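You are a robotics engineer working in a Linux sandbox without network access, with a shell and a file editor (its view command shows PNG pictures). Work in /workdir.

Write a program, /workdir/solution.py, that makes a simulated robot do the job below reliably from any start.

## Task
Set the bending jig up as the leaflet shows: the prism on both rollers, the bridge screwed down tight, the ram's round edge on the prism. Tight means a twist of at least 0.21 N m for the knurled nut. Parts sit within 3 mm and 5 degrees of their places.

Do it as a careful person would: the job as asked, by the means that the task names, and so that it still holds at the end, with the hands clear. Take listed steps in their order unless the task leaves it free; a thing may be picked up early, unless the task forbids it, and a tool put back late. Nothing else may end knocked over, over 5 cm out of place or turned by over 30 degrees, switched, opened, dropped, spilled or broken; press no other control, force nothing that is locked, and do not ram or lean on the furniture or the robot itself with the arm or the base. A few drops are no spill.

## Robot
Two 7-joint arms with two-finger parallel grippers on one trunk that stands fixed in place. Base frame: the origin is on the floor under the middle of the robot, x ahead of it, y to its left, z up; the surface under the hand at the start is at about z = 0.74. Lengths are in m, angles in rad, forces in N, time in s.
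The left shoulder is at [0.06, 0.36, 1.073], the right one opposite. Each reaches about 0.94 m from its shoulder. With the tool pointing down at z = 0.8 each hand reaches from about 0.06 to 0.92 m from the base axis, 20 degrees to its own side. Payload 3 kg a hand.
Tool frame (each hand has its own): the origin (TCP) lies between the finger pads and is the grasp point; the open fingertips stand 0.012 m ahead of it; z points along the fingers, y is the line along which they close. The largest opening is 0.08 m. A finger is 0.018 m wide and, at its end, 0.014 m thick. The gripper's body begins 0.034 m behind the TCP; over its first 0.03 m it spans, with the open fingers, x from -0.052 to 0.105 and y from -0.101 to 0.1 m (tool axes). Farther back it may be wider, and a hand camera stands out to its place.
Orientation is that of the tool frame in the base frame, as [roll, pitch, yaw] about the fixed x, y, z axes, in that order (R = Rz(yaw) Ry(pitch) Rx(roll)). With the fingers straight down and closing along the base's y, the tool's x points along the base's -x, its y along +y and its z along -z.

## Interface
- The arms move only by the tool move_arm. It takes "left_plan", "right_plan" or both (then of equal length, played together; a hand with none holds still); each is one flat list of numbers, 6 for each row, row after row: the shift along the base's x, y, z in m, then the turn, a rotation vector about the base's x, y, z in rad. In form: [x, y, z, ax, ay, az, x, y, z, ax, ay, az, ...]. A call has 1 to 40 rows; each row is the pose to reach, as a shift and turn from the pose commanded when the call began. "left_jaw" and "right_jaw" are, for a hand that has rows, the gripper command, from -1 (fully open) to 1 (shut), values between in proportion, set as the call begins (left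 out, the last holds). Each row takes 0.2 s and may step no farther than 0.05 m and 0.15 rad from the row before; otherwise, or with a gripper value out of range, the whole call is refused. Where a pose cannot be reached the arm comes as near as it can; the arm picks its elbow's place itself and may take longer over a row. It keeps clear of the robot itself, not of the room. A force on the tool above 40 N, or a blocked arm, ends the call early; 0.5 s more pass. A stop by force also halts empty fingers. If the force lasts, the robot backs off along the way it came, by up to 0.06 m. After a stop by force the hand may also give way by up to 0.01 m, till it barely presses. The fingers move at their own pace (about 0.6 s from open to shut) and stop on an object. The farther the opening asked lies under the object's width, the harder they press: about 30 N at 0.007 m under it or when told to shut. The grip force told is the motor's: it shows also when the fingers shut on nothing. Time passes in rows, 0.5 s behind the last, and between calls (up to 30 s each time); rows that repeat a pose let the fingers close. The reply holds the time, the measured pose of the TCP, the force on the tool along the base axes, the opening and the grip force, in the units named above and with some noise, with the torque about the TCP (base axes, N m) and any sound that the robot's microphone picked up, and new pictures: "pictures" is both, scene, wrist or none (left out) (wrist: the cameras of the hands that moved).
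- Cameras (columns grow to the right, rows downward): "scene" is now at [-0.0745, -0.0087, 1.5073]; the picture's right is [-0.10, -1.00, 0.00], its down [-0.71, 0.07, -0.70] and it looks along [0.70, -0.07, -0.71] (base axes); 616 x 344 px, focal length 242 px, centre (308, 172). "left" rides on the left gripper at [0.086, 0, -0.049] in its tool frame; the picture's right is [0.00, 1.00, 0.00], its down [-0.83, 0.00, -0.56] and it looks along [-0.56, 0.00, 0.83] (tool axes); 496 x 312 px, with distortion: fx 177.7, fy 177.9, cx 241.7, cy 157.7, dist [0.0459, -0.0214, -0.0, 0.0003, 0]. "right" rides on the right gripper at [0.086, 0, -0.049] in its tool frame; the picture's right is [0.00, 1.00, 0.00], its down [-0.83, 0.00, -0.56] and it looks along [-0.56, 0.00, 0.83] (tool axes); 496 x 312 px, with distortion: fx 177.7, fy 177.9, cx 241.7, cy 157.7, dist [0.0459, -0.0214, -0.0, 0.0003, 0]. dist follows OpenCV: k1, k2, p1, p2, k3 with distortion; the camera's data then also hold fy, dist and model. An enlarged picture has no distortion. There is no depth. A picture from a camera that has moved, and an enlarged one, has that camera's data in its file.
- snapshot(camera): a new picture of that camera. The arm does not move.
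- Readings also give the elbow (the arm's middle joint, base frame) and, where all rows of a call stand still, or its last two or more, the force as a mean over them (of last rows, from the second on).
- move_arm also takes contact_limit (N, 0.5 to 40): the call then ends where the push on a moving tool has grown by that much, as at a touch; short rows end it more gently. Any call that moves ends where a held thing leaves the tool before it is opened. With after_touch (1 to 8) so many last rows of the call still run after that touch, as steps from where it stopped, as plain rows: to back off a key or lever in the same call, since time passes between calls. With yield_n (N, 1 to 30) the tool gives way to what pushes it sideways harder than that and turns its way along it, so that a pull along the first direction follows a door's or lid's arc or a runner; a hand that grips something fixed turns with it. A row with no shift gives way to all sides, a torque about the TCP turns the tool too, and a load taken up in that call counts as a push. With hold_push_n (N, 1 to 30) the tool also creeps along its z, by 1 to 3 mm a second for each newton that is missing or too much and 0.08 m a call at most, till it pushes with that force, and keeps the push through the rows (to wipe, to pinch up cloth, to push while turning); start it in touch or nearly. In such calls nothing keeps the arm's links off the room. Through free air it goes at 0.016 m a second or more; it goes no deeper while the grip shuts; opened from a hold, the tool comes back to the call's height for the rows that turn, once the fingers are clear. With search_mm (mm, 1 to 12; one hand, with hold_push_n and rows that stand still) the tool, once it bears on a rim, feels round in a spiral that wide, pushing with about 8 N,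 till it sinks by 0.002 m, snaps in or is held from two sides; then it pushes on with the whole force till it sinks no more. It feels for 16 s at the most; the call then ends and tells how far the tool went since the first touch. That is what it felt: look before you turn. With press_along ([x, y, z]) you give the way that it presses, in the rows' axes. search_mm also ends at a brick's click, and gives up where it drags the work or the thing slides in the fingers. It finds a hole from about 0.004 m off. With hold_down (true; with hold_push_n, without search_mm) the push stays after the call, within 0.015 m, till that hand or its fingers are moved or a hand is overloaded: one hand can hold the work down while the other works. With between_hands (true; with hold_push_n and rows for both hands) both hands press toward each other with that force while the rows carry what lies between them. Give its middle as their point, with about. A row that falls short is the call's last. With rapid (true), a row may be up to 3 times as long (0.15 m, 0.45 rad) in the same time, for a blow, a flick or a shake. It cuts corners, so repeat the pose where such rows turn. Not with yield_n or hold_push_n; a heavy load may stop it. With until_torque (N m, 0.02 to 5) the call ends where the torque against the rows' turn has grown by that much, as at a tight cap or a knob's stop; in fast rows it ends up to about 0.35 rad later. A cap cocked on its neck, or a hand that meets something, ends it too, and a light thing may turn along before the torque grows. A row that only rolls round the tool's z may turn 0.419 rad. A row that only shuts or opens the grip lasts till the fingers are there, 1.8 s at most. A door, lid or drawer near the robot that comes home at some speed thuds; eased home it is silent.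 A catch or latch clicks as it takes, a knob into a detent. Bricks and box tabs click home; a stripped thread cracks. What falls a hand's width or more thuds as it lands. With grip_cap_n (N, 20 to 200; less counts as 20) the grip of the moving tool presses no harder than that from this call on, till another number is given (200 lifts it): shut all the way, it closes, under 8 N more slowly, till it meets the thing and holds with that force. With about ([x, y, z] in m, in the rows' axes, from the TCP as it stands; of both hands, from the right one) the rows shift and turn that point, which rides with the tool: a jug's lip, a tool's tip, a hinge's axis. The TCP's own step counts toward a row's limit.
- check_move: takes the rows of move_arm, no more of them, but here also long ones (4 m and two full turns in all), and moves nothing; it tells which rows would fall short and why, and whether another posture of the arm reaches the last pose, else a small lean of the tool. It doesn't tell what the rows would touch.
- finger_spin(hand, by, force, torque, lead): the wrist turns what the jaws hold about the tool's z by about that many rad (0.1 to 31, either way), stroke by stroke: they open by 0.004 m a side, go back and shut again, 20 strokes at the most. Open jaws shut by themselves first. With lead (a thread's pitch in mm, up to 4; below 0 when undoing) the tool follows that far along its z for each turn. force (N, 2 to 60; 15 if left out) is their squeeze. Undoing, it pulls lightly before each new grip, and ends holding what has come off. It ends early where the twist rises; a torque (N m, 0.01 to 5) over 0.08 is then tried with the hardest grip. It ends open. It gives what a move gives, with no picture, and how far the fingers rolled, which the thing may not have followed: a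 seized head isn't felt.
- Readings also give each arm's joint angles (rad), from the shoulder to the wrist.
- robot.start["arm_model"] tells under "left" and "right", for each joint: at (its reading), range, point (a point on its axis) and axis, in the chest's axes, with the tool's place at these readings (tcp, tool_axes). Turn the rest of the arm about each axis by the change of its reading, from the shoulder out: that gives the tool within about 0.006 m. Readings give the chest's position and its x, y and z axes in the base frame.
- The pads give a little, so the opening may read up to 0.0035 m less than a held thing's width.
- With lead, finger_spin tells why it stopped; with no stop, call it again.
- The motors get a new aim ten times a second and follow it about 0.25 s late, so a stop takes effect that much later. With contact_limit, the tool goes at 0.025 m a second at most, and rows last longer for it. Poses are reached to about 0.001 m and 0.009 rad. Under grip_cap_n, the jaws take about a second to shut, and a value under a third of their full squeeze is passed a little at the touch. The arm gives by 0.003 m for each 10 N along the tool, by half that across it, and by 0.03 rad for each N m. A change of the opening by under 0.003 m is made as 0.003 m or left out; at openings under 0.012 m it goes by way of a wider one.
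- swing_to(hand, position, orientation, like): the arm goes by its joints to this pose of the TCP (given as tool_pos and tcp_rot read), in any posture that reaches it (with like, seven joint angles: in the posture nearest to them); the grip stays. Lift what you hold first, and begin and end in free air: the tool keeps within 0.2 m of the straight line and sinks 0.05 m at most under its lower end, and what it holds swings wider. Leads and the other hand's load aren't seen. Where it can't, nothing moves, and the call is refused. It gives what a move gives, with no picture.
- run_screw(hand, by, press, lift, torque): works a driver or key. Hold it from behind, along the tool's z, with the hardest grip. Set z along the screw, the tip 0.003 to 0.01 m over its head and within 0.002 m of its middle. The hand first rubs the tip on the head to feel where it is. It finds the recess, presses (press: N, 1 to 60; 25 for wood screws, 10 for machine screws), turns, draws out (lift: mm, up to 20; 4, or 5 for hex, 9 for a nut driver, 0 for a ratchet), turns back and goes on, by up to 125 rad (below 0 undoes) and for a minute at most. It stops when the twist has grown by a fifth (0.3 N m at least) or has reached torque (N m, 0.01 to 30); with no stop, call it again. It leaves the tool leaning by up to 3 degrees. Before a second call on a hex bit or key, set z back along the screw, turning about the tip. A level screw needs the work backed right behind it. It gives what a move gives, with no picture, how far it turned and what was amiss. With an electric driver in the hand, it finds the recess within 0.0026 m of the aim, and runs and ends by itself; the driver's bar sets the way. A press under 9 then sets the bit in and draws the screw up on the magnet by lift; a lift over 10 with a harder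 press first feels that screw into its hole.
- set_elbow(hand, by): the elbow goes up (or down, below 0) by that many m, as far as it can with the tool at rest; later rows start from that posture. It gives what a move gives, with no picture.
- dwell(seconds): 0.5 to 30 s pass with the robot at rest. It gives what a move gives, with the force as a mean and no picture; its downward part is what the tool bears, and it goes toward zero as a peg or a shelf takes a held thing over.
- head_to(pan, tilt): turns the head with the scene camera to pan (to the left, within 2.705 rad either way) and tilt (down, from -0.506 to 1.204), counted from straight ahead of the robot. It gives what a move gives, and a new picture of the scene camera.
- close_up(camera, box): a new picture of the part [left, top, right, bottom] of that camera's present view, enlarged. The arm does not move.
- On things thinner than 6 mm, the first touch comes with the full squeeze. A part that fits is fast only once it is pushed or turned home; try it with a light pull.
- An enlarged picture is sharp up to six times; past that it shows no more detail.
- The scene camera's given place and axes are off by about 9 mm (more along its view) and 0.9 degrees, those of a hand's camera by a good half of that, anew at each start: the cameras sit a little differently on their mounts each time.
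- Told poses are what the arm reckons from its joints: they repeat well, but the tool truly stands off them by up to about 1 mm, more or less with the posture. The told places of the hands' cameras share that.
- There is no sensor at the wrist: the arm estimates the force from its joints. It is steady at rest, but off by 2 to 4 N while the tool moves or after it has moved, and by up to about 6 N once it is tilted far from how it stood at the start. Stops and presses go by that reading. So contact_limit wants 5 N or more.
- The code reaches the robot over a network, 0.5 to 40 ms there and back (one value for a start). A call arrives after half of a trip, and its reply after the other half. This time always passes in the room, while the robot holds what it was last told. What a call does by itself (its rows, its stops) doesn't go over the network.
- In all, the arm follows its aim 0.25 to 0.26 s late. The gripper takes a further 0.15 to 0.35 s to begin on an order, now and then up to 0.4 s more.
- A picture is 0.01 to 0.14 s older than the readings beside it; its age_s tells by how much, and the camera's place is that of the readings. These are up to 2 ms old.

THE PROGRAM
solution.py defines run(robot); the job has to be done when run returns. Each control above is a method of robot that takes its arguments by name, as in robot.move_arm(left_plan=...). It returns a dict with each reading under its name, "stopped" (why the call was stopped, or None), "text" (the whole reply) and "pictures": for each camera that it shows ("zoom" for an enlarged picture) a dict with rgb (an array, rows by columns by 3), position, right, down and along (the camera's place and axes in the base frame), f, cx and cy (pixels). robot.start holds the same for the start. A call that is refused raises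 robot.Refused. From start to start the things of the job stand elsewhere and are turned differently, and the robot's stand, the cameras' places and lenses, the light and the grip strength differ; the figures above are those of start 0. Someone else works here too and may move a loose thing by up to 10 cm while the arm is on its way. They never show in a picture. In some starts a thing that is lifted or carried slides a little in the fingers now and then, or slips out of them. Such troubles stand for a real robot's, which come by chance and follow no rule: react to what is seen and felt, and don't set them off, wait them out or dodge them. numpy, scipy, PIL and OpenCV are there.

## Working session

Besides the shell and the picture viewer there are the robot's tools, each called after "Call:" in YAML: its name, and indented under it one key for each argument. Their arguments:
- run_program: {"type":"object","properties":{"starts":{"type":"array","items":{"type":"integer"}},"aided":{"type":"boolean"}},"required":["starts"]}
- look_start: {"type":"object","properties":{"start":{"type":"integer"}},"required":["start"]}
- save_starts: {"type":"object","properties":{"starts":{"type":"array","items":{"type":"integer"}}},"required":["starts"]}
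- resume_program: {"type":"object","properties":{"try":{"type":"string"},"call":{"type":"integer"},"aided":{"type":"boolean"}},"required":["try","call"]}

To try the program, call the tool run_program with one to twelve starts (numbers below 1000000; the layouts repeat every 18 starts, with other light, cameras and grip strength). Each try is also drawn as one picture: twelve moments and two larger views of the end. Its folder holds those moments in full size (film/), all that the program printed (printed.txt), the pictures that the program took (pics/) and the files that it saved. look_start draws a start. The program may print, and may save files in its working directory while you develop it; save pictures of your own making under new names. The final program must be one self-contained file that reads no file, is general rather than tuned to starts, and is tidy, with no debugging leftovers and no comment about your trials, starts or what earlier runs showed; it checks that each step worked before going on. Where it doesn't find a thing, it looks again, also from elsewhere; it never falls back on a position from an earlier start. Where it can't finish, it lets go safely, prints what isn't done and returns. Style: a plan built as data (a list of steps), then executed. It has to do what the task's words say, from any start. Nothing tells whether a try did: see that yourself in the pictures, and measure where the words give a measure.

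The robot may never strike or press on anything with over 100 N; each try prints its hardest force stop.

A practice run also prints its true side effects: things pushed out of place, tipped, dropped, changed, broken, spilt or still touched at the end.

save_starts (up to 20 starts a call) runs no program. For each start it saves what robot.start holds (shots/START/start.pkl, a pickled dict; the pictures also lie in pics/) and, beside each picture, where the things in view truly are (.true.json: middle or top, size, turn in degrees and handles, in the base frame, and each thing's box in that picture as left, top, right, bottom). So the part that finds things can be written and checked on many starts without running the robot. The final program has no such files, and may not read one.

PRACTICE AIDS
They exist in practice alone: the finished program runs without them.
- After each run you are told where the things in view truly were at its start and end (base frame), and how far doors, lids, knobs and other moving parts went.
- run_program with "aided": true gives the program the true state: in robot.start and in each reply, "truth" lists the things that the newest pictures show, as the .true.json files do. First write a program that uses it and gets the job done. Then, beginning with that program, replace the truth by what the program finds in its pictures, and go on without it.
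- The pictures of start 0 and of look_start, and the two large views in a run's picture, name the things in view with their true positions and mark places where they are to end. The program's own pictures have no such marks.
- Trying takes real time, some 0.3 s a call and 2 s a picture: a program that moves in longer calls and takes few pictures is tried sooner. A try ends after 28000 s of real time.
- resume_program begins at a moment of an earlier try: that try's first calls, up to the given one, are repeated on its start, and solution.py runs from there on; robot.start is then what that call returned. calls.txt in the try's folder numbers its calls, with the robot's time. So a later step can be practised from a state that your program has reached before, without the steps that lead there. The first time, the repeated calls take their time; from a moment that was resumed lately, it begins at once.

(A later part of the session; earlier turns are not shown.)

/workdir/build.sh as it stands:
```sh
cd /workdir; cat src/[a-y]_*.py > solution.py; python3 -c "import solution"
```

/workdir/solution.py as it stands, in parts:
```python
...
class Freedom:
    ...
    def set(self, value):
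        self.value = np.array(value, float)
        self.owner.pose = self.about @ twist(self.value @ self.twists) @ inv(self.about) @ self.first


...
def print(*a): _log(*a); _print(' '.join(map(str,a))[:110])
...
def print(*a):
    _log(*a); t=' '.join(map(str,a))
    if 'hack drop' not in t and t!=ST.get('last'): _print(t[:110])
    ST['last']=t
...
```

```bash
cd /workdir; cat src/g_job.py
```

```text
# ---------------------------------------------------------------- doing the job

TOUCH = 8.0
NUT_OPENING, NUT_TORQUE, NOTCH = 0.038, 0.25, 0.135


class Stance(NamedTuple):
    """How a hand stands round a nut."""
    arm: Arm
    seat: np.ndarray
    yaw: float
    pitch: float

    @property
    def pose(self):
        centre = apply(self.arm.room.jig.pose @ self.seat, 0.0115 * Z)
        return tool_pose(centre, self.yaw, -self.pitch * Y) @ shift(z=-HANDLING["nut"].back)

    def sweep(self, q, way):
        """This stance and the ones after it, a notch apart, as far as the arm can turn the hand one way."""
        arm, stances, hand = self.arm, [self], self.arm.parts(NUT_OPENING)
        for angle in way * np.arange(NOTCH, 5.0, NOTCH):
            stance = self._replace(yaw=self.yaw + angle)
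            pose = stance.pose
            last, q = q, arm.room.follow(arm.chain, q, [pose])
            if q is None or arm.chain.span(pose) > LONGEST or arm.room.clearance(pose, hand, most=0.002) < 0.001:
                break
            if arm.chain.slack(q)[6] < min(0.3, arm.chain.slack(last)[6]):
                break
            stances.append(stance)
        return stances


def choose_stance(arms, seat):
    """The arm, and the turn and pitch of its hand, for long strokes on a nut."""
    options = []
    for arm, pitch in itertools.product(arms, deg([0, 5, 10, 15, 20])):
        stances = [Stance(arm, seat, yaw, pitch) for yaw in deg(np.arange(-180, 180, 30))]
        costs = awkwardness(arm, np.array([stance.pose for stance in stances]))
        for k in np.argsort(costs)[:min(3, np.isfinite(costs).sum())]:
            q = arrives(arm, arm.q, arm.pose, stances[k].pose, 0.035, arm.parts(NUT_OPENING))
            if q is not None:
                notches = sum(len(stances[k].sweep(q, way)) - 1 for way in (-1, 1))
                parked = apart(arm.pose, arm.rest)[0] < 0.02
                options += [(costs[k] + 400 / notches + 10 * parked, stances[k])] if notches > 5 else []
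                break
    if not options:
        raise Trouble("no hand has room to turn the nut")
    return min(options, key=lambda option: option[0])[1]


def swing(stances, quick, **options):
    """Turns a hand from the first stance through the others; tells whether it got there without meeting the torque."""
    arm, stride = stances[0].arm, 3 if quick and not stances[0].pitch else 1
    free = arm.move([stance.pose for stance in stances[:0:-stride][::-1] or stances], **options)
    if not free and "torque" not in (arm.stop or ""):
        raise Trouble(f"the {arm.hand} hand is hindered round the nut ({arm.stop})")
    return free


class Job(Lookout):
    def goals(self, kind, seat):
        return self.room.jig.pose @ shift(z=HANDLING[kind].release) @ seat @ HANDLING[kind].alike

    def put(self, kind, seat):
        """Takes a part from where it lies and puts it on its seat in the jig."""
        arm = self.fetch(kind, seat)
        self.insert(arm, seat)
        part = self.let_go(arm, seat)
        fine, seen = self.inspect(arm, part)
        if not fine:
            self.room.swap(part, seen)
            raise Trouble(f"the {kind} doesn't sit right")

    def grip_for(self, parts, seat):
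        kind = parts[0].kind
        return choose_grip(self.arms, parts, self.goals(kind, seat), HANDLING[kind].rise)

    def make_room(self, seats):
        """Moves out the parts that will be hard to take where they lie, once the jig is partly built."""
        room = self.room
        for n, (kind, seat) in enumerate(seats):
            for _ in range(10):
                things, gone = room.things, {earlier for earlier, _ in seats[:n]} - {kind}
                room.things = [t for t in things if t.kind not in gone] + [Seated(k, room.jig, s) for k, s in seats[:n]]
                awkward = [part for part in room.loose(kind) if not self.grip_for([part], seat)]
                room.things = things
                if not awkward or not self.bring_out(awkward[0]):
                    break

    def bring_out(self, part):
        """Makes one move to get a part to lie where it's easier to take: a closer look, a lift or a push."""
        if not part.views and self.study(part):
            return True
        goals = free_poses(self.room, part)
        grip = choose_grip(self.arms, [part], goals, 0.05, True)
        grip = grip or choose_draw(self.arms, part) or choose_slide(self.arms, part) or choose_shove(self.arms, part)
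        if grip and self.hover(grip):
            if not grip.width:
                self.push(grip)
            elif self.take(grip):
                self.set_down(grip.arm, goals)
        return bool(grip)

    def nudge(self, part):
        """Pushes a part so that it comes to lie otherwise; tells whether there was a way to."""
        grip = choose_nudge(self.arms, part)
        if grip:
            self.use(grip.arm)
            grip.arm.travel(shift(z=HOVER) @ grip.grasp, grip.opening)
            self.push(grip)
        return bool(grip)

    def fetch(self, kind, seat):
        """Takes a part in a grip that can put it on its seat; gives the arm that holds it."""
        for n in range(14):
            parts = self.room.loose(kind)
            parts = [part for part in parts if part.aloft or self.room.strayed(part)] or parts
            if not parts:
                raise Trouble(f"no {kind} is in sight")
            grip = self.grip_for(parts, seat)
            if grip and self.hover(grip) and self.take(grip):
                return grip.arm
            hopeful = grip or any(self.bring_out(part) for part in parts)
            if (n == 7 or not hopeful) and not self.nudge(grip.part if grip else parts[0]) and not hopeful:
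                break
        raise Trouble(f"the {kind} can't be taken where it lies")

    def hover(self, grip):
        """Goes over a part and looks; tells whether the grip still suits it."""
        self.use(grip.arm)
        grip.arm.travel(shift(z=HOVER) @ grip.grasp, grip.opening)
        meant = grip.grasp
        if not grip.part.views or self.hidden(grip.part, grip.arm.pose) < 0.5:
            self.locate(grip.arm, grip.part)
        distance, angle = apart(meant, grip.grasp)
        return distance < 0.006 and angle < deg(6) and open_above(grip)

    def take(self, grip):
        """Comes down on a part and lifts it, if it still lies there; tells whether it did."""
        arm, part = grip.arm, grip.part
        arm.go(shift(z=HOVER) @ grip.grasp)
        arm.go(grip.grasp, 0.005, contact_limit=TOUCH)
        meant, view = grip.grasp, arm.look(part.hull)
        there = self.measure(part, view, [part]) and apart(meant, grip.grasp)[0] < 0.004
        if not there or apart(view.tool, grip.grasp)[0] > 0.0045:
            self.room.balks += [meant] * bool(there)
            arm.go(shift(z=HOVER) @ meant, 0.015)
            return False
        arm.go(raised(grip.grasp, view.tool[2, 3] + 0.001 * bool(arm.stop)), 0.002, view.tool, contact_limit=TOUCH)
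        arm.jaws(0)
        if not -0.0045 < arm.gap - grip.width < 0.003:
            self.room.balks.append(meant)
            arm.jaws(grip.opening)
            arm.go(shift(z=HOVER) @ meant, 0.015)
            return False
        self.room.things.remove(part)
        arm.load, arm.width = part.at(inv(grip.pose)), grip.width
        if not arm.go(shift(z=HOVER) @ meant, 0.01):
            raise Trouble(f"the {part.kind} didn't come up ({arm.stop})")
        self.measure_load(arm, arm.look(apply(arm.pose, arm.load.hull)))
        return True

    def push(self, grip):
        """Moves a part with a fingertip, by its top or from the side."""
        arm, part, way = grip.arm, grip.part, frame((grip.goal - grip.part.pose)[:3, 3])
        arm.go(shift(z=HOVER) @ grip.grasp)
        arm.jaws(grip.opening)
        if grip.bears:
            arm.go(shift(z=-0.012) @ grip.grasp, 0.004, contact_limit=TOUCH)
            if arm.stop and apart(arm.pose, grip.grasp)[0] < 0.009:
                arm.go(shift(*way[:2, 3]) @ arm.wanted, 0.005, hold_push_n=12, press_along=[0, 0, -1], contact_limit=20)
        elif arm.go(grip.grasp, 0.004, contact_limit=TOUCH):
            arm.go(way @ grip.grasp, 0.004, contact_limit=TOUCH)
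        arm.go(shift(z=HOVER) @ frame(arm.pose[:3, 3], grip.grasp[:3, :3]), 0.01)
        if in_jig := on_plate(self.room, part):
            self.measure_jig(arm, [arm.look()])
            self.follow_jig(arm.jig)
        part.pose, part.views = shift(*(arm.pose - grip.grasp)[:2, 3]) @ part.pose, []
        if not ((in_jig or self.hidden(part, arm.pose) > 0.5) and self.study(part)):
            self.locate(arm, part)

    def carry(self, arm, goals, rise):
        """Brings the load over the best of the goals; gives that goal's number."""
        for _, k in placings(arm, arm.load, arm.width, goals, least=-0.002):
            end = goals[k] @ inv(arm.load.pose)
            if arrives(arm, arm.q, arm.pose, end, rise, arm.parts(arm.gap, arm.load)) is not None:
                arm.travel(shift(z=rise) @ end)
                return k
        raise Trouble(f"the {arm.load.kind} can't be put down the way it lies in the hand")

    def aim(self, arm, seat):
        """Sets the load just over its seat, by the camera; gives the tool's pose for the seat."""
        handling = HANDLING[arm.load.kind]
        k, whole = self.carry(arm, self.goals(arm.load.kind, seat), handling.rise), arm.look()
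        for n in range(6):
            goal = self.goals(arm.load.kind, seat)[k]
            view = arm.look(np.vstack([apply(arm.pose, arm.load.hull), arm.load.at(goal).hull]))
            self.measure_load(arm, view)
            self.measure_jig(arm, [view, whole])
            end = self.goals(arm.load.kind, seat)[k] @ inv(arm.load.pose)
            over = shift(z=handling.entry - handling.release) @ end
            distance, angle = apart(view.tool, over)
            if angle > deg(8) or np.linalg.norm((view.tool - over)[:2, 3]) > 0.008:
                arm.go(shift(z=0.02) @ arm.pose, 0.01)
                k, whole = self.carry(arm, self.goals(arm.load.kind, seat), handling.rise), arm.look()
                continue
            if not arm.go(over, 0.004, view.tool, contact_limit=TOUCH):
                arm.go(shift(z=0.012) @ arm.pose)
            elif distance < 0.0008 + 0.0002 * n and angle < deg(1 + 0.1 * n):
                return end
        raise Trouble(f"the {arm.load.kind} doesn't come to rest over its seat")

    def insert(self, arm, seat):
        """Lowers the load till it bears on its seat."""
        handling = HANDLING[arm.load.kind]
        for offset in ((0, 0), (1, 0), (-1, 0), (0, 1), (0, -1)):
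            end = self.aim(arm, seat)
            over = shift(*0.001 * np.array(offset)) @ arm.wanted
            arm.go(over)
            arm.go(shift(z=handling.release - handling.entry - handling.press) @ over, 0.002, contact_limit=TOUCH)
            if not arm.holds:
                raise Trouble(f"the {arm.load.kind} left the hand")
            if arm.pose[2, 3] - end[2, 3] < 0.003:
                return
            arm.go(shift(z=0.012) @ over, 0.005)
        raise Trouble(f"the {arm.load.kind} doesn't go in")

    def let_go(self, arm, seat=None):
        """Opens the hand and lifts it clear; gives the part, which is known to lie there now."""
        part, arm.load = arm.load.at(arm.pose @ arm.load.pose), None
        if seat is not None:
            part = Seated(part.kind, self.room.jig, shift(z=HANDLING[part.kind].rest) @ seat)
        self.room.things.append(part)
        arm.move([arm.pose], arm.width + 0.008)
        arm.jaws(arm.width + 0.008)
        if not arm.go(shift(z=0.05) @ arm.wanted, 0.005, contact_limit=15):
            raise Trouble(f"the {arm.hand} hand didn't come clear of the {part.kind}")
        return part

    def set_down(self, arm, goals):
        """Lays the load on the table, in one of some poses."""
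        goal = goals[self.carry(arm, goals, 0.05)]
        arm.go(shift(z=-0.055) @ arm.wanted, 0.004, contact_limit=TOUCH)
        self.let_go(arm).pose = goal

    def tighten(self, kind, seat):
        """Screws a nut down till it is seen on the bridge, and stroke after stroke meets the full torque at once.

        A pitched hand feels torque poorly, so the nut also counts as tight once the pads have slipped round it for
        long after its thread must have ended.
        """
        nut, stance = self.room.seated(kind)[-1], choose_stance(self.arms, seat)
        arm, turned, near_the_end, stops = stance.arm, 0.0, 0.0, 0
        self.use(arm)
        arm.travel(shift(z=0.035) @ stance.pose, NUT_OPENING)
        self.measure_jig(arm, [arm.look(), arm.look(nut.hull)])
        arm.go(shift(z=0.035) @ stance.pose)
        if not arm.go(stance.pose, 0.005, contact_limit=TOUCH):
            raise Trouble("the hand didn't come down round the nut")
        while stops < 3 and near_the_end < 24:
            if turned > 75:
                raise Trouble("the nut doesn't come down tight")
            back = stance.sweep(arm.q, 1)
            swing(back, True)
            self.follow_nut(arm, nut)
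            height = nut.seat[2, 3] - seat[2, 3]
            stance, met = self.stroke(back[-1], not stops)
            turned += back[-1].yaw - stance.yaw
            near_the_end += (back[-1].yaw - stance.yaw) * (height < 0.0025)
            stops = 0 if met is None else stops + 1 if height < 0.0015 and met < 0.8 else 1
        arm.go(shift(z=0.04) @ stance.pose, 0.005, contact_limit=15)
        nut.seat = seat
        if not self.inspect(arm, nut)[0]:
            raise Trouble("the nut isn't down on the bridge")

    def stroke(self, stance, quick):
        """Takes the nut, turns it and lets go; gives the stance then, and after what angle it met the torque, if so."""
        arm, stances, met = stance.arm, stance.sweep(stance.arm.q, -1), None
        arm.move([stance.pose])
        arm.jaws(0)
        if len(stances) < 3 or abs(arm.gap - 0.027) > 0.004:
            raise Trouble("the nut isn't between the pads")
        if not swing(stances, quick, until_torque=NUT_TORQUE):
            k = int(np.argmin([apart(arm.pose, later.pose)[1] for later in stances]))
            met, stances = k * NOTCH, stances[k:k + 10]
            swing(stances, False)  # on, with all the twist that the pads can give
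        arm.move([stances[-1].pose], NUT_OPENING)
        arm.jaws(NUT_OPENING)
        return stances[-1], met

    def clear_away(self):
        """Empties the hands and takes them off the table."""
        for arm in self.arms:
            if arm.load and arm.holds:
                arm.go(shift(z=0.03) @ arm.pose, 0.005, contact_limit=20)
                with contextlib.suppress(Trouble):
                    self.set_down(arm, free_poses(self.room, arm.load.at(arm.pose @ arm.load.pose)))
            if arm.load and arm.holds:
                self.set_down(arm, as_held(arm))
            arm.load = None
            if arm.gap < 0.03:
                arm.jaws(arm.gap + 0.01)
            if arm.pose[2, 3] < LEVEL + 0.2:
                arm.go(raised(arm.pose, LEVEL + 0.2), 0.01, contact_limit=15)
        self.use(None)

    def recover(self):
        """Clears the table of the hands, and finds the loose things anew."""
        self.clear_away()
        if all(arm.jig is not None for arm in self.arms):
            self.check_jig()
            self.survey(list(COUNTS)[2:])

    def attempt(self, step):
        """Does a step, and after a mishap looks round and does it anew; tells whether it came off."""
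        for again in range(8):
            try:
                if again:
                    self.recover()
                step.action(self, *step.details)
                return True
            except Exception as trouble:
                print(f"{step.name}: {trouble}")
        return False


class Step(NamedTuple):
    name: str
    action: object
    details: tuple = ()
    needed: bool = True


SEATS = {
    "right roller": ("roller", shift(SPAN_X, 0, ROLLER_Z)),
    "left roller": ("roller", shift(-SPAN_X, 0, ROLLER_Z)),
    "prism": ("prism", shift(z=PRISM_Z)),
    "bridge": ("bridge", shift(z=BRIDGE_Z)),
    "far nut": ("nut", shift(0, POST_Y, NUT_Z)),
    "near nut": ("nut", shift(0, -POST_Y, NUT_Z)),
    "ram": ("ram", shift(z=RAM_Z)),
}
PLAN = [
    Step("find the things", Job.find_things),
    Step("bring the parts within reach", Job.make_room, (list(SEATS.values()),), needed=False),
    Step("lay the right roller in its saddle", Job.put, SEATS["right roller"]),
    Step("lay the left roller in its saddle", Job.put, SEATS["left roller"]),
    Step("lay the prism on the rollers", Job.put, SEATS["prism"]),
    Step("set the bridge on the posts", Job.put, SEATS["bridge"]),
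    Step("set a nut on the far post", Job.put, SEATS["far nut"]),
    Step("screw the far nut tight", Job.tighten, SEATS["far nut"]),
    Step("set a nut on the near post", Job.put, SEATS["near nut"]),
    Step("screw the near nut tight", Job.tighten, SEATS["near nut"]),
    Step("stand the ram on the prism", Job.put, SEATS["ram"]),
    Step("take the hands clear", Job.clear_away),
]


def run(robot):
    job = Job(robot)
    for n, step in enumerate(PLAN):
        if not job.attempt(step) and step.needed:
            job.attempt(Step("let go and take the hands clear", Job.clear_away))
            print("Not done:", "; ".join(later.name for later in PLAN[n:]))
            return
    print("The jig is set up.")
```

```bash
cd /workdir; sh build.sh; awk 'length>120{print FILENAME": "FNR": "length}' solution.py; python3 - <<'E'
import ast,re,collections
src=open('/workdir/solution.py').read()
t=ast.parse(src)
names=[]
for n in ast.walk(t):
    if isinstance(n,(ast.FunctionDef,ast.ClassDef)): names.append(n.name)
for n in t.body:
    if isinstance(n,ast.Assign):
        for x in ast.walk(n):
            if isinstance(x,ast.Name) and isinstance(x.ctx,ast.Store): names.append(x.id)
    if isinstance(n,(ast.Import,ast.ImportFrom)):
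        for a in n.names: names.append(a.asname or a.name)
for nm in sorted(set(names)):
    c=len(re.findall(r'\b'+re.escape(nm)+r'\b',src))
    if c<2: print('unused?',nm)
E
python3 -m pyflakes solution.py 2>&1 | head; grep -n '#' solution.py | grep -v -- '-----'; grep -n 'print(\|open(\|truth' solution.py
```

```text
unused? run
python3.13: No module named pyflakes
382:            keep &= world[:, 2] > LEVEL + 0.008  # steel mirrors the table, so its lowest lines don't show
486:# Each lies in its own frame with z up from its underside. The jig's x runs along the prism, its y along the bridge.
600:    holds: list  # points between the pads, each with the line along which they close and the part's width there
601:    makeshifts: list  # more of them, only good for moving it on the table
602:    presses: list  # points over which fingertips may bear on it to slide it
603:    alike: list  # the turns that leave the part as it was
604:    back: float  # how far the tool's origin stays behind the point that is held
605:    entry: float  # how high over its seat it is clear of the jig
606:    release: float = 0.0  # how high over its seat it is let go
607:    press: float = 0.004  # how much farther the hand goes to feel it bear
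608:    rest: float = 0.0  # how high over its seat it then stays
672:LEVELS = 0, 0.0078, 0.0158, PLATE_Z  # over the table: the board's floor, its ribs, and the jig's plate
685:    yaws: list  # the turns about the vertical that look different
686:    doubt: float = 0.0  # what speaks against it
890:    scores[:2] *= 1.5  # the saddles catch what falls near them
931:UPRIGHT = np.array([0, 0, 0.4, 0, 0, 0, 0])  # the elbow is highest where the upper arm isn't rolled
932:ELBOW_ROOM = 0.5  # how far to its side an elbow may swing, as the cameras don't show what stands there
1027:        self.balks = []  # poses of the tool that something unknown has kept it from
1156:        self.blanks = []  # close views of the empty jig
1259:PUSHING_HANDS = (0, (0,)), (0.08, (4, 10, 16)), (0, (10, 20, 25, 30)), (0.08, (22, 28))  # opening, rolls in degrees
1265:    pose: np.ndarray  # of the tool, in the part's frame
1268:    goal: np.ndarray = None  # the part's pose when it is let go
1269:    bears: bool = False  # whether the fingertips press on the part's top
1549:ASTRAY = np.array([0.0025, 0.0025, 0.0015, 0.005, 0.005, 0.01])  # how far an arm's reckoning changes with its posture
1579:        self.phantoms = {kind: [] for kind in COUNTS}  # places where a closer look showed no such thing
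1782:        if arm.load and arm.load.kind == "nut":  # the bridge has some play on the posts
2126:            swing(stances, False)  # on, with all the twist that the pads can give
2163:                print(f"{step.name}: {trouble}")
2204:            print("Not done:", "; ".join(later.name for later in PLAN[n:]))
2206:    print("The jig is set up.")
```

```bash
cd /workdir; cat src/f_look.py src/e_choose.py
```

```text
# ---------------------------------------------------------------- knowing where things are

COUNTS = {"jig": 1, "leaflet": 1, "board": 1, "holder": 1, "prism": 1, "bridge": 1, "ram": 1, "nut": 2, "roller": 2}
SMALL = ("ram", "nut", "roller")
SURE = dict.fromkeys(COUNTS, 1.15) | {"leaflet": 0.85}
STEADY, ANY_WAY = (0.003, 0.003, 0.001, 0.01, 0.01, 0.08), (0.005, 0.005, 0.007, 0.25, 0.25, 0.2)
ASTRAY = np.array([0.0025, 0.0025, 0.0015, 0.005, 0.005, 0.01])  # how far an arm's reckoning changes with its posture


def viewpoint(arm, point, yaw, z):
    """A pose of the tool at a height, from which its camera looks at a point."""
    for pitch in deg([0, 10, 20]):
        tool = tool_pose((0, 0, 0), yaw, -pitch * Y)
        way, eye = (tool @ CAMERA)[:3, 2:].T
        tool = frame(point - eye - way * (point[2] - z - eye[2]) / way[2]) @ tool
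        if arm.chain.span(tool) < 0.7:
            break
    return tool


def yard(jig):
    """The corners of the ground in and round the jig."""
    return apply(jig.pose, corners((-0.115, 0.115), (-0.085, 0.085), (PLATE_Z,)))


def misfit(thing, pose):
    """The distance and the angle between a part and a pose, leaving aside turns that don't change it."""
    return np.linalg.norm(thing.middle - thing.at(pose).middle), apart(aligned(thing.kind, thing.pose, pose), pose)[1]


class Lookout:
    """Keeps the room's things in step with what the cameras show."""

    def __init__(self, robot):
        self.room, self.scene = Room(), Camera(robot, "scene")
        self.arms = [Arm(robot, hand, self.room) for hand in HANDS]
        self.phantoms = {kind: [] for kind in COUNTS}  # places where a closer look showed no such thing

    def use(self, arm):
        """Leaves the table to one arm, with the jig where that arm reckons it to stand."""
        for other in self.arms:
            if other is not arm:
                other.park()
        if arm is not None and arm.jig is not None:
            self.room.jig.pose = arm.jig

    def goes_to(self, arm, pose):
        """Takes an open hand to a pose, if it has a way there."""
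        way = route(self.room, arm.chain, arm.q, arm.pose, pose, arm.parts(0.08))
        if way:
            self.use(arm)
            arm.travel(pose, 0.08)
        return bool(way)

    def views_from(self, arm, poses):
        return (arm.look() for pose in poses if self.goes_to(arm, pose))

    def overview(self):
        self.use(None)
        return self.scene.take(corners((0.36, 1.0), (-0.5, 0.5), (LEVEL,)))

    def other_views(self):
        yield self.scene.take()
        for arm in self.arms:
            stops = ((0.4, 0.35, 0), (0.6, 0.35, 0), (0.62, 0.18, -50), (0.6, 0.05, 30), (0.4, 0.05, 0))
            yield from self.views_from(arm, [tool_pose((x, arm.side * y, LEVEL + 0.24), deg(arm.side * yaw))
                                             for x, y, yaw in stops])

    def missing(self, kinds):
        return [kind for kind in kinds if sum(t.kind == kind for t in self.room.things) < COUNTS[kind]]

    def survey(self, kinds):
        """Finds the things of some kinds anew: from above, and then from elsewhere."""
        first, room = self.overview(), self.room
        before = [t for t in room.things if t.kind in kinds and t.seat is None and not t.aloft]
        room.things, room.area = [t for t in room.things if t not in before], table_top(first)
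        for view in itertools.chain([first], self.other_views()):
            for kind in self.missing(kinds):
                for thing in self.sightings(view, kind, [t for t in before if t.kind == kind]):
                    room.things += [thing] * (not room.taken(thing))
                    if not self.missing([kind]):
                        break
            if view is first and "roller" in kinds:
                self.search_jig()
            if not self.missing(kinds):
                break
        self.phantoms |= {kind: [] for kind in self.missing(kinds)}

    def search_jig(self):
        """Looks into the jig for rollers that are missing or not well known there; tells whether it found any."""
        room, before = self.room, self.room.things
        room.things = known = [thing for thing in before if not room.strayed(thing) or thing.views]
        arm = min(self.arms, key=lambda arm: np.linalg.norm(arm.chain.shoulder - room.jig.place))
        views = {arm.look(yard(room.jig)): blank for blank in arm.blanks
                 if self.missing(["roller"]) and self.goes_to(arm, blank.tool)}
        while views and self.missing(["roller"]) and (seen := stray_roller(views, room.jig, room.things)):
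            room.things = room.things + [seen]
        if room.things is known:
            room.things = before
        return room.things is not before

    def sightings(self, view, kind, guesses):
        """The things of a kind that a view shows, the likeliest first; small ones have to show enlarged too."""
        for merit, thing in search(view, kind, self.room.things, self.room.area, guesses):
            if kind in SMALL and merit > SURE[kind] - 0.25:
                alike = [guess for guess in guesses if np.linalg.norm(guess.middle - thing.middle) < 0.02]
                closer, area = view.closer(thing.surroundings), around(thing.middle, 0.06)
                found = search(closer, kind, self.room.things, area, alike + [thing]) + [(0, thing)]
                merit, thing = next(m for m in found if np.linalg.norm(m[1].middle - thing.middle) < 0.03)
            misled = sum(np.linalg.norm(phantom - thing.middle) < 0.02 for phantom in self.phantoms[kind])
            if merit > SURE[kind] + 0.3 * misled:
                yield thing

    def find_things(self):
        """Finds the jig, learns from it how the three cameras sit, and then finds all the rest."""
        room, views = self.room, []
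        self.survey(["jig", "leaflet"])
        if not room.loose("jig"):
            raise Trouble("the jig isn't in sight")
        jig = room.jig = room.loose("jig")[0]
        jig.pose = jig.pose @ turn(Z, np.pi * (jig.pose[0, 1] < 0))
        for arm in self.arms:
            arm.jig, arm.camera.mount.pose = None, np.eye(4)
            poses = [viewpoint(arm, jig.place + 0.03 * Z, deg(yaw - 20 * arm.side), LEVEL + 0.21)
                     for yaw in (0, -50, 50)]
            pairs = [(view, arm.look(yard(jig))) for view in self.views_from(arm, poses)]
            seen, arm.blanks = [view for view, _ in pairs], [closer for _, closer in pairs]
            if len(seen) < 2 or np.median(calibrate(seen, jig, room.besides(jig))) < 0.5:
                raise Trouble(f"the {arm.hand} camera doesn't show the jig well")
            arm.jig, views = jig.pose, views + seen
        calibrate([self.overview()], jig, [])
        self.survey(list(COUNTS)[1:])
        self.adjust(views)

    def adjust(self, views, skip=None):
        """Fits the things on the table to the views that show them from near by."""
        for thing in self.room.besides(skip):
            near = [view for view in views if view.inside(view.project(thing.hull)).mean() > 0.45
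                    and thing.distance(view.pose[None, :3, 3]) < 0.33]
            seen, others = thing.at(thing.pose), self.room.besides(thing)
            if not near or thing.aloft or thing.kind in ("jig", "leaflet"):
                continue
            if max(refine(seen, near, others, ON_TABLE, 3)) > 0.7:
                thing.pose = seen.pose
            elif thing.kind in ("board", "holder", "prism", "bridge"):
                for merit, seen in search(near[0], thing.kind, others, around(thing.middle, 0.2))[:1]:
                    thing.pose = seen.pose if merit > SURE[thing.kind] + 0.2 else thing.pose

    def hidden(self, part, tool):
        """The share of a part's upper half that other things hide from the camera, at a pose of the tool."""
        skin = apply(part.pose, part.shape.skin[::5])
        eye, upper = (tool @ CAMERA)[:3, 3], skin[skin[:, 2] > part.middle[2]]
        screened = [thing.hides(eye, upper) & (thing.distance(upper) > 0.001) for thing in self.room.besides(part)]
        return np.any(screened, axis=0).mean()

    def locate(self, arm, part):
        """Finds a part anew near where it was, and fits the things round it; one that doesn't show is forgotten."""
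        view, others, found = arm.look(), self.room.besides(part), [part]
        fallen = part.aloft or (self.room.strayed(part) and part.views)
        if not fallen:
            self.adjust([view], part)
            found = [thing for merit, thing in search(view, part.kind, others, around(part.middle, 0.15), [part])
                     if merit > SURE[part.kind] - 0.15 and not self.room.taken(thing, part)]
        if not found:
            self.phantoms[part.kind] += [part.middle] * (not part.checked)
            raise Trouble(f"the {part.kind} isn't where it was")
        seen = min(found, key=lambda thing: np.linalg.norm(thing.middle - part.middle))
        part.views *= bool(np.linalg.norm(seen.middle - part.middle) < 0.008)
        view = arm.look(seen.surroundings)
        closer = search(view, "nut", others, around(seen.middle, 0.03)) if part.kind == "nut" else []
        levels = [t for _, t in settle(seen, view.pose[:3, 3], others) if abs(t.bottom - seen.bottom) > 0.002]
        guesses = [seen] if fallen else [thing for _, thing in closer[:1]] + [seen] + levels
        if not self.measure(part, view, guesses):
            self.room.things = others if fallen else self.room.things
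            raise Trouble(f"the {part.kind} doesn't show well")

    def study(self, part):
        """Looks at a part from two sides; tells whether a hand got to see it."""
        if self.room.strayed(part) and self.search_jig():
            return True
        for arm in sorted(self.arms, key=lambda arm: np.linalg.norm(arm.chain.shoulder - part.middle)):
            ahead, sides = heading(part.middle - arm.chain.shoulder), []
            for yaw, z in itertools.product(deg([-30, 30, 0, -60, 60]), (0.15, 0.19, 0.23)):
                pose = viewpoint(arm, part.middle, ahead + yaw, LEVEL + z)
                if yaw not in sides and self.hidden(part, pose) < 0.4 and self.goes_to(arm, pose):
                    self.locate(arm, part)
                    sides.append(yaw)
                if len(sides) == 2:
                    return True
        return bool(part.views)

    def measure(self, part, view, guesses):
        """Fits a part to a close view and to the last ones, as it lay or else any way; tells whether it's there."""
        others, fits = self.room.besides(part), []
        series = [(0, part.views[-2:] + [view])] + [(0.05, [view])] * bool(part.views)
        freedoms = (0, STEADY, 3), (0.08, ANY_WAY, 8)
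        for (doubt, spread, starts), (alone, views), guess in itertools.product(freedoms, series, guesses):
            seen = part.at(guess.pose)
            support = refine(seen, views, others, spread, starts, widths=CLOSE)
            sunk, way = max(LEVEL - seen.bottom, 0), view.pose[:3, 3] - seen.middle
            if min(support) > (0.4 if self.room.strayed(part) else 0.5):
                merit = np.mean(support) - doubt - alone - 25 * sunk
                fits.append((merit, frame(way * sunk / way[2]) @ seen.pose, views))
            if min(support) > (0.92 if part.kind == "nut" else 0.85) or max(support) < 0.2:
                break
        if fits:
            _, pose, part.views = max(fits, key=lambda found: found[0])
            part.pose, part.checked = aligned(part.kind, pose, part.pose), True
        return bool(fits)

    def measure_load(self, arm, view):
        """Fits what a hand holds to a view of its camera: as it was held, or else slid and swung ever farther."""
        pinch, fits = view.tool @ shift(z=0.005), []
        tries = (0.003, 0.15, 1, CLOSE[3:]), (0.003, 0.15, 4, CLOSE), (0.008, 0.45, 12, CLOSE), (0.012, 1.2, 40, CLOSE)
        for n, (slide, swing, starts, widths) in enumerate(tries):
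            seen, spread = arm.load.at(view.tool @ arm.load.pose), (slide, 0.0005, slide, 0.02, swing, 0.02)
            support = refine(seen, [view], self.room.things, spread, starts, pinch, widths, least=0)[0]
            fits.append((support - 0.03 * n, seen.pose))
            if max(merit for merit, _ in fits) > (0.8 if n else 0.88):
                break
        merit, pose = max(fits, key=lambda found: found[0])
        if merit < 0.55:
            raise Trouble(f"the {arm.load.kind} doesn't show in the {arm.hand} hand")
        arm.load.pose = inv(view.tool) @ pose

    def measure_jig(self, arm, views, skip=None):
        """Fits the jig to views of a hand's camera, with the help of the bridge and the nuts that are on it."""
        jig, about, fits = self.room.jig, arm.jig @ shift(z=0.06), []
        marks = [thing for thing in self.room.seated("bridge") + self.room.seated("nut") if thing is not skip]
        others = self.room.things + ([arm.load.at(views[0].tool @ arm.load.pose)] if arm.load else [])
        for doubt, scale, starts, widths in ((0, 1, 4, CLOSE), (0.05, 3, 24, WIDE[:2] + CLOSE[1:])):
            jig.pose = arm.jig
            support = np.mean(refine(jig, views, others, scale * ASTRAY, starts, about, widths, marks, 0))
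            fits.append((support - doubt, jig.pose))
            if support > 0.7:
                break
        support, jig.pose = max(fits, key=lambda found: found[0])
        if support < 0.4:
            raise Trouble("the jig doesn't show where it stood")
        if arm.load and arm.load.kind == "nut":  # the bridge has some play on the posts
            refine(jig, views, others, ASTRAY / 5, 1, about, CLOSE[2:])

    def follow_jig(self, before):
        """Takes over, for both arms, how the jig is seen to have moved along the table."""
        change = inv(before) @ self.room.jig.pose
        for arm in self.arms:
            arm.jig = arm.jig @ shift(*change[:2, 3]) @ turn(Z, heading(change[:, 0]))

    def check_jig(self):
        """Looks from above whether the jig has been pushed, with all that sits in it."""
        view, jig, before, fits = self.overview(), self.room.jig, self.arms[-1].jig, []
        marks = [thing for thing in self.room.things if thing.seat is not None]
        found = search(view, "jig", self.room.loose("leaflet"), around(jig.place, 0.25))
        guesses = [(before, 0.3, 0), (before, 1, 0.1)]
        guesses += [(aligned("jig", seen.pose, before), 1, 0.1) for _, seen in found[:1]]
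        for jig.pose, scale, doubt in guesses:
            spread = scale * np.array([0.01, 0.01, 0, 0, 0, 0.15])
            support = refine(jig, [view], self.room.things, spread, 8, None, WIDE, marks, 0)[0]
            fits.append((support - doubt, jig.pose))
        jig.pose = max(fits, key=lambda found: found[0])[1]
        distance, angle = apart(jig.pose, before)
        if distance > 0.004 or angle > deg(2):
            self.follow_jig(before)
        jig.pose = self.arms[-1].jig

    def inspect(self, arm, part):
< truncated lines 269-297 >
...     raise Trouble("the jig has shifted")


# ---------------------------------------------------------------- choosing grips

HOVER, LONGEST = 0.07, 0.712
PUSHING_HANDS = (0, (0,)), (0.08, (4, 10, 16)), (0, (10, 20, 25, 30)), (0.08, (22, 28))  # opening, rolls in degrees


class Grip(NamedTuple):
    arm: Arm
    part: Thing
    pose: np.ndarray  # of the tool, in the part's frame
    width: float
    opening: float = 0.0
    goal: np.ndarray = None  # the part's pose when it is let go
    bears: bool = False  # whether the fingertips press on the part's top

    @property
    def grasp(self):
        return self.part.pose @ self.pose


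@lru_cache
def grip_poses(kind, rough):
    """Poses of the tool in a part's frame, with their costs and the part's widths; rough ones only serve to move it."""
    handling, poses, costs, widths = HANDLING[kind], [], [], []
    sits = list(itertools.product((0, -8, 8) if rough else (0,), (0, 0.002, 0.004)))
    backs = [turn(X, deg(roll)) @ shift(z=-handling.back - more) for roll, more in sits]
    for (point, axis, width), sign in itertools.product(handling.holds + handling.makeshifts * rough, (1, -1)):
        z = unit(np.cross(axis, Y)) if abs(axis @ Y) < 0.9 else -Z
        approaches = frame(point, np.column_stack([np.cross(sign * axis, z), sign * axis, z])) @ spins(Y, 5)
        poses.append(products(approaches, backs))
        off_middle = 600 * np.linalg.norm(point - SHAPES[kind].middle)
        costs += [off_middle + abs(roll) + 3000 * more for roll, more in sits] * len(approaches)
        widths += [width] * len(poses[-1])
    return np.vstack(poses), np.array(costs), np.array(widths)


def pinches(grip):
    """Whether both pads come down far enough beside the part to take it."""
    x, y, z = apply(inv(grip.pose), grip.part.shape.skin).T
    y = y[(np.abs(x) < 0.0075) & (z < 0.0095) & (z > -0.0055)]
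    return len(y) > 0 and min(y.max(), -y.min()) > 0.44 * grip.width


def awkwardness(arm, poses, steepest=53):
    """A cost for each of some poses of the tool: its lean in degrees, with more for a long reach or a far turn."""
    lean = np.degrees(np.arccos(np.clip(-poses[:, 2, 2], -1, 1)))
    span, way = arm.chain.span(poses), poses[:, :3, 3] - arm.chain.shoulder
    outward = (unit(way[:, :2]) * poses[:, :2, 0]).sum(axis=1)
    cost = lean * (1 if steepest < 60 else 0.2) + 400 * np.maximum(span - 0.67, 0) + 8 * (1 + outward)
    return np.where((lean < steepest) & (span < LONGEST), cost - 30 * arm.side * way[:, 1], np.inf)


def placing_costs(arm, load, goals):
    """The ram is taken lying, and so is stood upright with the hand about level."""
    return awkwardness(arm, goals @ inv(load.pose), 112 if load.kind == "ram" and goals[0, 2, 2] > 0.99 else 53)


def placings(arm, load, width, goals, skip=(), least=0.001):
    """Each (cost, number) of a goal at which the hand has room to let go of its load, the cheapest first."""
    costs = placing_costs(arm, load, goals)
    for k in np.argsort(costs)[:16]:
        if np.isfinite(costs[k]):
            room = arm.room.clearance(goals[k] @ inv(load.pose), arm.parts(width + 0.008), skip, 0.004)
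            if room > least:
                yield costs[k] + 3000 * (0.004 - room), k


def arrives(arm, q, start, end, rise, parts):
    """The joints with which the arm gets from a pose of the tool to over another and down to it, or None."""
    over = shift(z=rise) @ end
    for posture, pose in ((q, start), arm.chain.eased(q, start)):
        way = posture is not None and route(arm.room, arm.chain, posture, pose, over, parts)
        there = arm.room.follow(arm.chain, way[1], line(over, end, 0.02)) if way else None
        if there is not None:
            return there
    return None


def open_above(grip):
    """Whether the open hand can come straight down on the part."""
    poses, hand = line(shift(z=HOVER) @ grip.grasp, grip.grasp, 0.012), grip.arm.parts(grip.opening)
    return all(grip.arm.room.clearance(T, hand, most=0.002) > 0.0008 for T in poses)


def workable(grip, rise):
    """Whether the arm can come down on the part, and then bring it to its goal."""
    arm, over = grip.arm, shift(z=HOVER) @ grip.grasp
    q = arrives(arm, arm.q, arm.pose, grip.grasp, HOVER, arm.parts(grip.opening)) if open_above(grip) else None
    q = None if q is None else arm.chain.solve(q, over)
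    if q is None:
        return False
    things, arm.room.things = arm.room.things, arm.room.besides(grip.part)
    q = arrives(arm, q, over, grip.goal @ grip.pose, rise, arm.parts(grip.width, grip.part.at(inv(grip.pose))))
    arm.room.things = things
    return q is not None


def choose_grip(arms, parts, goals, rise, rough=False):
    """The best way to take one of the parts and bring it to one of the goals, or None."""
    options, order = [], itertools.count()
    for arm, part in itertools.product(arms, parts):
        poses, costs, widths = grip_poses(part.kind, rough)
        grasps = part.pose @ poses
        lowest = grasps[:, 2, 3] + 0.012 * grasps[:, 2, 2] - np.abs(grasps[:, 2, 0]) * 0.0088
        lowest -= np.abs(grasps[:, 2, 1]) * (widths / 2 + 0.019)
        lifts = np.maximum(LEVEL + 0.0014 - lowest, 0)
        grasps[:, 2, 3] += lifts
        poses = inv(part.pose) @ grasps
        astray = np.minimum(np.linalg.norm(grasps[:, :3, :3] - arm.pose[:3, :3], axis=(1, 2)), 1)
        hovering = np.linalg.norm(arm.pose[:3, 3] - part.middle) < 2 * HOVER
        costs = costs + awkwardness(arm, grasps) + 3000 * lifts + (20 * astray if hovering else 25)
        for balk in arm.room.balks:
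            off = grasps - balk
            costs += 80 * np.maximum(1 - np.linalg.norm(off * (1, 1, 1, 40), axis=(1, 2)), 0)
        for k in np.flatnonzero(np.isfinite(costs) & (lifts < (0.009 if rough and part.kind == "nut" else 0.0005))):
            least = placing_costs(arm, part.at(inv(poses[k])), goals).min()
            if np.isfinite(least):
                options.append((costs[k] + least, next(order), costs[k], Grip(arm, part, poses[k], widths[k])))
    heapq.heapify(options)
    patience = 60
    while options and patience:
        _, _, cost, grip = heapq.heappop(options)
        if grip.goal is not None:
            if workable(grip, rise):
                return grip
            patience -= 1
        elif pinches(grip) and grip.arm.room.clearance(grip.grasp, grip.arm.parts(grip.width)[1:], [grip.part]) > 0:
            arm = grip.arm
            room, opening = max(((arm.room.clearance(grip.grasp, arm.parts(opening), most=0.004), opening)
                                 for opening in grip.width + np.array([0.02, 0.01])), key=lambda o: o[0] + 0.1 * o[1])
            cost += 3000 * (0.004 - room) + 500 * (grip.width + 0.02 - opening)
            ends = placings(arm, grip.part.at(inv(grip.pose)), grip.width, goals, [grip.part])
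            for more, k in itertools.islice(ends, 2 * int(room > 0.0012)):
                heapq.heappush(options, (cost + more, next(order), cost, grip._replace(opening=opening, goal=goals[k])))
    return None


def free_spot(room, part):
    """A point of the table that is free and near at hand."""
    low, high = np.maximum(room.area[0] + 0.1, (0.42, -0.34)), np.minimum(room.area[1] - 0.1, (0.64, 0.34))
    spots = corners(np.arange(low[0], high[0], 0.02), np.arange(low[1], high[1], 0.02), (LEVEL,))
    space = np.min([thing.distance(spots + 0.01 * Z) for thing in room.besides(part)], axis=0)
    return spots[np.argmax(np.minimum(space, 0.13) - 0.1 * np.linalg.norm(spots - part.middle, axis=1))]


def free_poses(room, part):
    """Poses of a part on a free spot; one that is on edge or overturned leans so far that it falls the rest."""
    yaws, lie = np.arange(0, 360, 15), LIES[part.kind][0].pose
    if on_edge(part):
        lie = shift(z=0.008) @ turn(Y, deg(-39)) @ LIES[part.kind][1].pose
    elif part.kind == "ram":
        yaws = np.arange(90, 271, 15)
    elif part.kind == "nut" and part.pose[2, 2] < 0.9:
        lie = lying("nut", 103 if part.pose[2, 2] < -0.5 else 18)
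    lies = frame(free_spot(room, part)) @ np.array([turn(Z, deg(yaw)) for yaw in yaws]) @ lie
    return products(lies, HANDLING[part.kind].alike if lie[2, 2] < 0.99 or part.kind == "roller" else [np.eye(4)])


def as_held(arm):
    """Poses of a hand's load on a free spot, however it lies, for which the fingers point straight down."""
    depth = max(apply(arm.load.pose, arm.load.shape.vertices)[:, 2].max(), 0.0135)
    spot = free_spot(arm.room, arm.load.at(arm.pose @ arm.load.pose))
    return frame(spot + depth * Z) @ spins(Z, 15) @ DOWN @ arm.load.pose


def slides(arms, part):
    """Shifts along the table that bring a part, past all else, nearer and into the open; the best first."""
    room, options = arms[0].room, []

    def cramp(point):
        reach = min(np.linalg.norm((point - arm.chain.shoulder)[:2]) for arm in arms)
        tall = [thing.kind in ("jig", "leaflet") for thing in room.besides(part)]
        space = np.array([thing.distance(point[None])[0] for thing in room.besides(part)])
        return 2 * max(reach - 0.76, 0) + np.maximum(np.where(tall, 0.11, 0.06) - space, 0).sum()

    for angle in deg(np.arange(0, 360, 15)):
        for length in np.arange(0.01, 0.2, 0.01):
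            way = length * rot(angle * Z)[:, 0]
            if room.clearance(frame(way + 0.007 * Z), [part], [part], 0.006) < min(0.005, length / 8):
                break
            gain = cramp(part.middle) - cramp(part.middle + way) - 0.15 * length
            options += [(gain, way)] if gain > 0.005 and length > 0.025 else []
    return [way for _, way in sorted(options, key=lambda option: -option[0])]


@lru_cache
def push_poses(gap, rolls):
    """Poses of the tool with the lowest edge of its fingers on the origin."""
    rolls, pitches = np.union1d(rolls, np.negative(rolls)), np.arange(-45, 46, 5)
    leans = [tool_pose((0, 0, 0), 0, deg([roll, pitch, 0])) for roll in rolls for pitch in pitches]
    backs = [shift(*np.sign(T[2, :2].round(3)) * (0.0088, gap / 2 + 0.01), -0.012) for T in leans]
    return products(spins(Z, 15), np.array(leans) @ backs)


def choose_push(arms, part, points, ways, margin=0.003):
    """A way to set a fingertip on one of the points and move it one of the ways, or None.

    Where the shut hand doesn't get there, one finger of the open hand may, or the hand rolled to one side.
    """
    room = arms[0].room

    def passes(grip, way):
        poses, hand = [grip.grasp] + line(grip.grasp, frame(way) @ grip.grasp, 0.01), grip.arm.parts(grip.opening)
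        return all(room.clearance(T, hand, [part], 0.004) > margin for T in poses)

    for gap, rolls in PUSHING_HANDS if ways else ():
        options, starts, sure = [], [], ways[0] * (len(ways) == 1)
        for point, arm in itertools.product(points, arms):
            poses = frame(point) @ push_poses(gap, rolls)
            poses = poses[np.isfinite(awkwardness(arm, poses))]
            poses = poses[room.unblocked(poses, arm.parts(gap), part, sure, margin)]
            costs = awkwardness(arm, poses) + 300 * np.linalg.norm((point - part.middle)[:2])
            options += [(cost, arm, pose) for cost, pose in zip(costs, poses)]
        for _, arm, pose in sorted(options, key=lambda option: option[0])[:150]:
            grip = Grip(arm, part, inv(part.pose) @ pose, 0.0, gap)
            if passes(grip, sure) and open_above(grip):
                q = arrives(arm, arm.q, arm.pose, pose, HOVER, arm.parts(gap))
                starts += [(grip, q)] * (q is not None)
            if len(starts) > 8:
                break
        for way, (grip, q) in itertools.product(ways, starts):
            poses = line(grip.grasp, frame(way) @ grip.grasp, 0.015)
            if passes(grip, way) and room.follow(grip.arm.chain, q, poses) is not None:
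                return grip._replace(goal=frame(way) @ part.pose)
    return None


def choose_slide(arms, part):
    """A way to bear on a part's top and draw it to a better place, or None."""
    skin = apply(part.pose, part.shape.skin)
    tops = [np.r_[point[:2], skin[np.linalg.norm((skin - point)[:, :2], axis=1) < 0.016, 2].max() + 0.002]
            for point in apply(part.pose, HANDLING[part.kind].presses)]
    flat = part.bottom < LEVEL + 0.003 + PLATE_Z * on_plate(arms[0].room, part)
    grip = choose_push(arms, part, tops, slides(arms, part) if flat else [])
    return grip and grip._replace(bears=True)


def on_plate(room, part):
    return (np.abs(apply(inv(room.jig.pose), part.middle)) < (0.095, 0.065, 0.032)).all()


def choose_draw(arms, part):
    """A way to draw a roller off the jig's plate between a saddle and the posts, or to roll it into that lane."""
    jig, draws, rolls = arms[0].room.jig.pose, [], []
    if part.kind != "roller" or not on_plate(arms[0].room, part):
        return None
    tops = apply(part.pose, corners((0,), np.linspace(-0.024, 0.024, 5), (0.005,))) + 0.008 * Z
    for x, y, z in sorted(apply(inv(jig), tops), key=lambda top: top[1]):
        off = np.copysign(SPAN_X / 2, x) - x
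        aside = np.clip(off, -0.003, 0.003)
        draws += [((x + aside, y, z), (off - aside, end - y, 0)) for end in (-0.095, -0.07) if y - end > 0.02]
        rolls += [(k, abs(off), (x - k * aside, y, z), (3.5 * aside, 0, 0)) for k in (2, 1) if abs(off) > 0.003]
    for point, way in draws + [roll[2:] for roll in sorted(rolls, reverse=True)]:
        if grip := choose_push(arms, part, [apply(jig, point)], [jig[:3, :3] @ way], 0.003 if way[1] else 0.001):
            return grip._replace(bears=True)
    return None


def choose_shove(arms, part):
    """A way to push a roller along the channel between the board's ribs till its end stands out, or None."""
    for board in arms[0].room.loose("board"):
        x, y, _ = apply(inv(board.pose), part.middle)
        inside = part.kind == "roller" and abs(x) < 0.062 and abs(y - CHANNEL_Y) < 0.019
        for side in sorted((-1, 1), key=lambda side: -side * x) * int(inside):
            start = apply(board.pose, (x - 0.05 * side, CHANNEL_Y, 0.0112))
            if grip := choose_push(arms, part, [start], [(0.075 * side - x) * board.pose[:3, 0]]):
                return grip
    return None


def choose_nudge(arms, part):
    """A way to push a part from the side toward where it has room, or None."""
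    room, skin = arms[0].room, apply(part.pose, part.shape.skin)
    spot, low, top = free_spot(room, part), part.bottom, skin[:, 2].max()

    def cramp(way):
        space = min(thing.distance(skin + 0.03 * way).min() for thing in room.besides(part))
        return 0.3 * np.linalg.norm(part.middle + 0.03 * way - spot) - min(space, 0.05)

    for way in sorted(spins(Z, 30)[:, :3, 0], key=cramp)[:4 * (not part.aloft)]:
        back = ((part.middle - skin) @ way).max() + 0.02
        start = np.r_[(part.middle - back * way)[:2], max(top - 0.011, low + 0.003)]
        if grip := choose_push(arms, part, [start], [0.05 * way]):
            return grip
    return None
```

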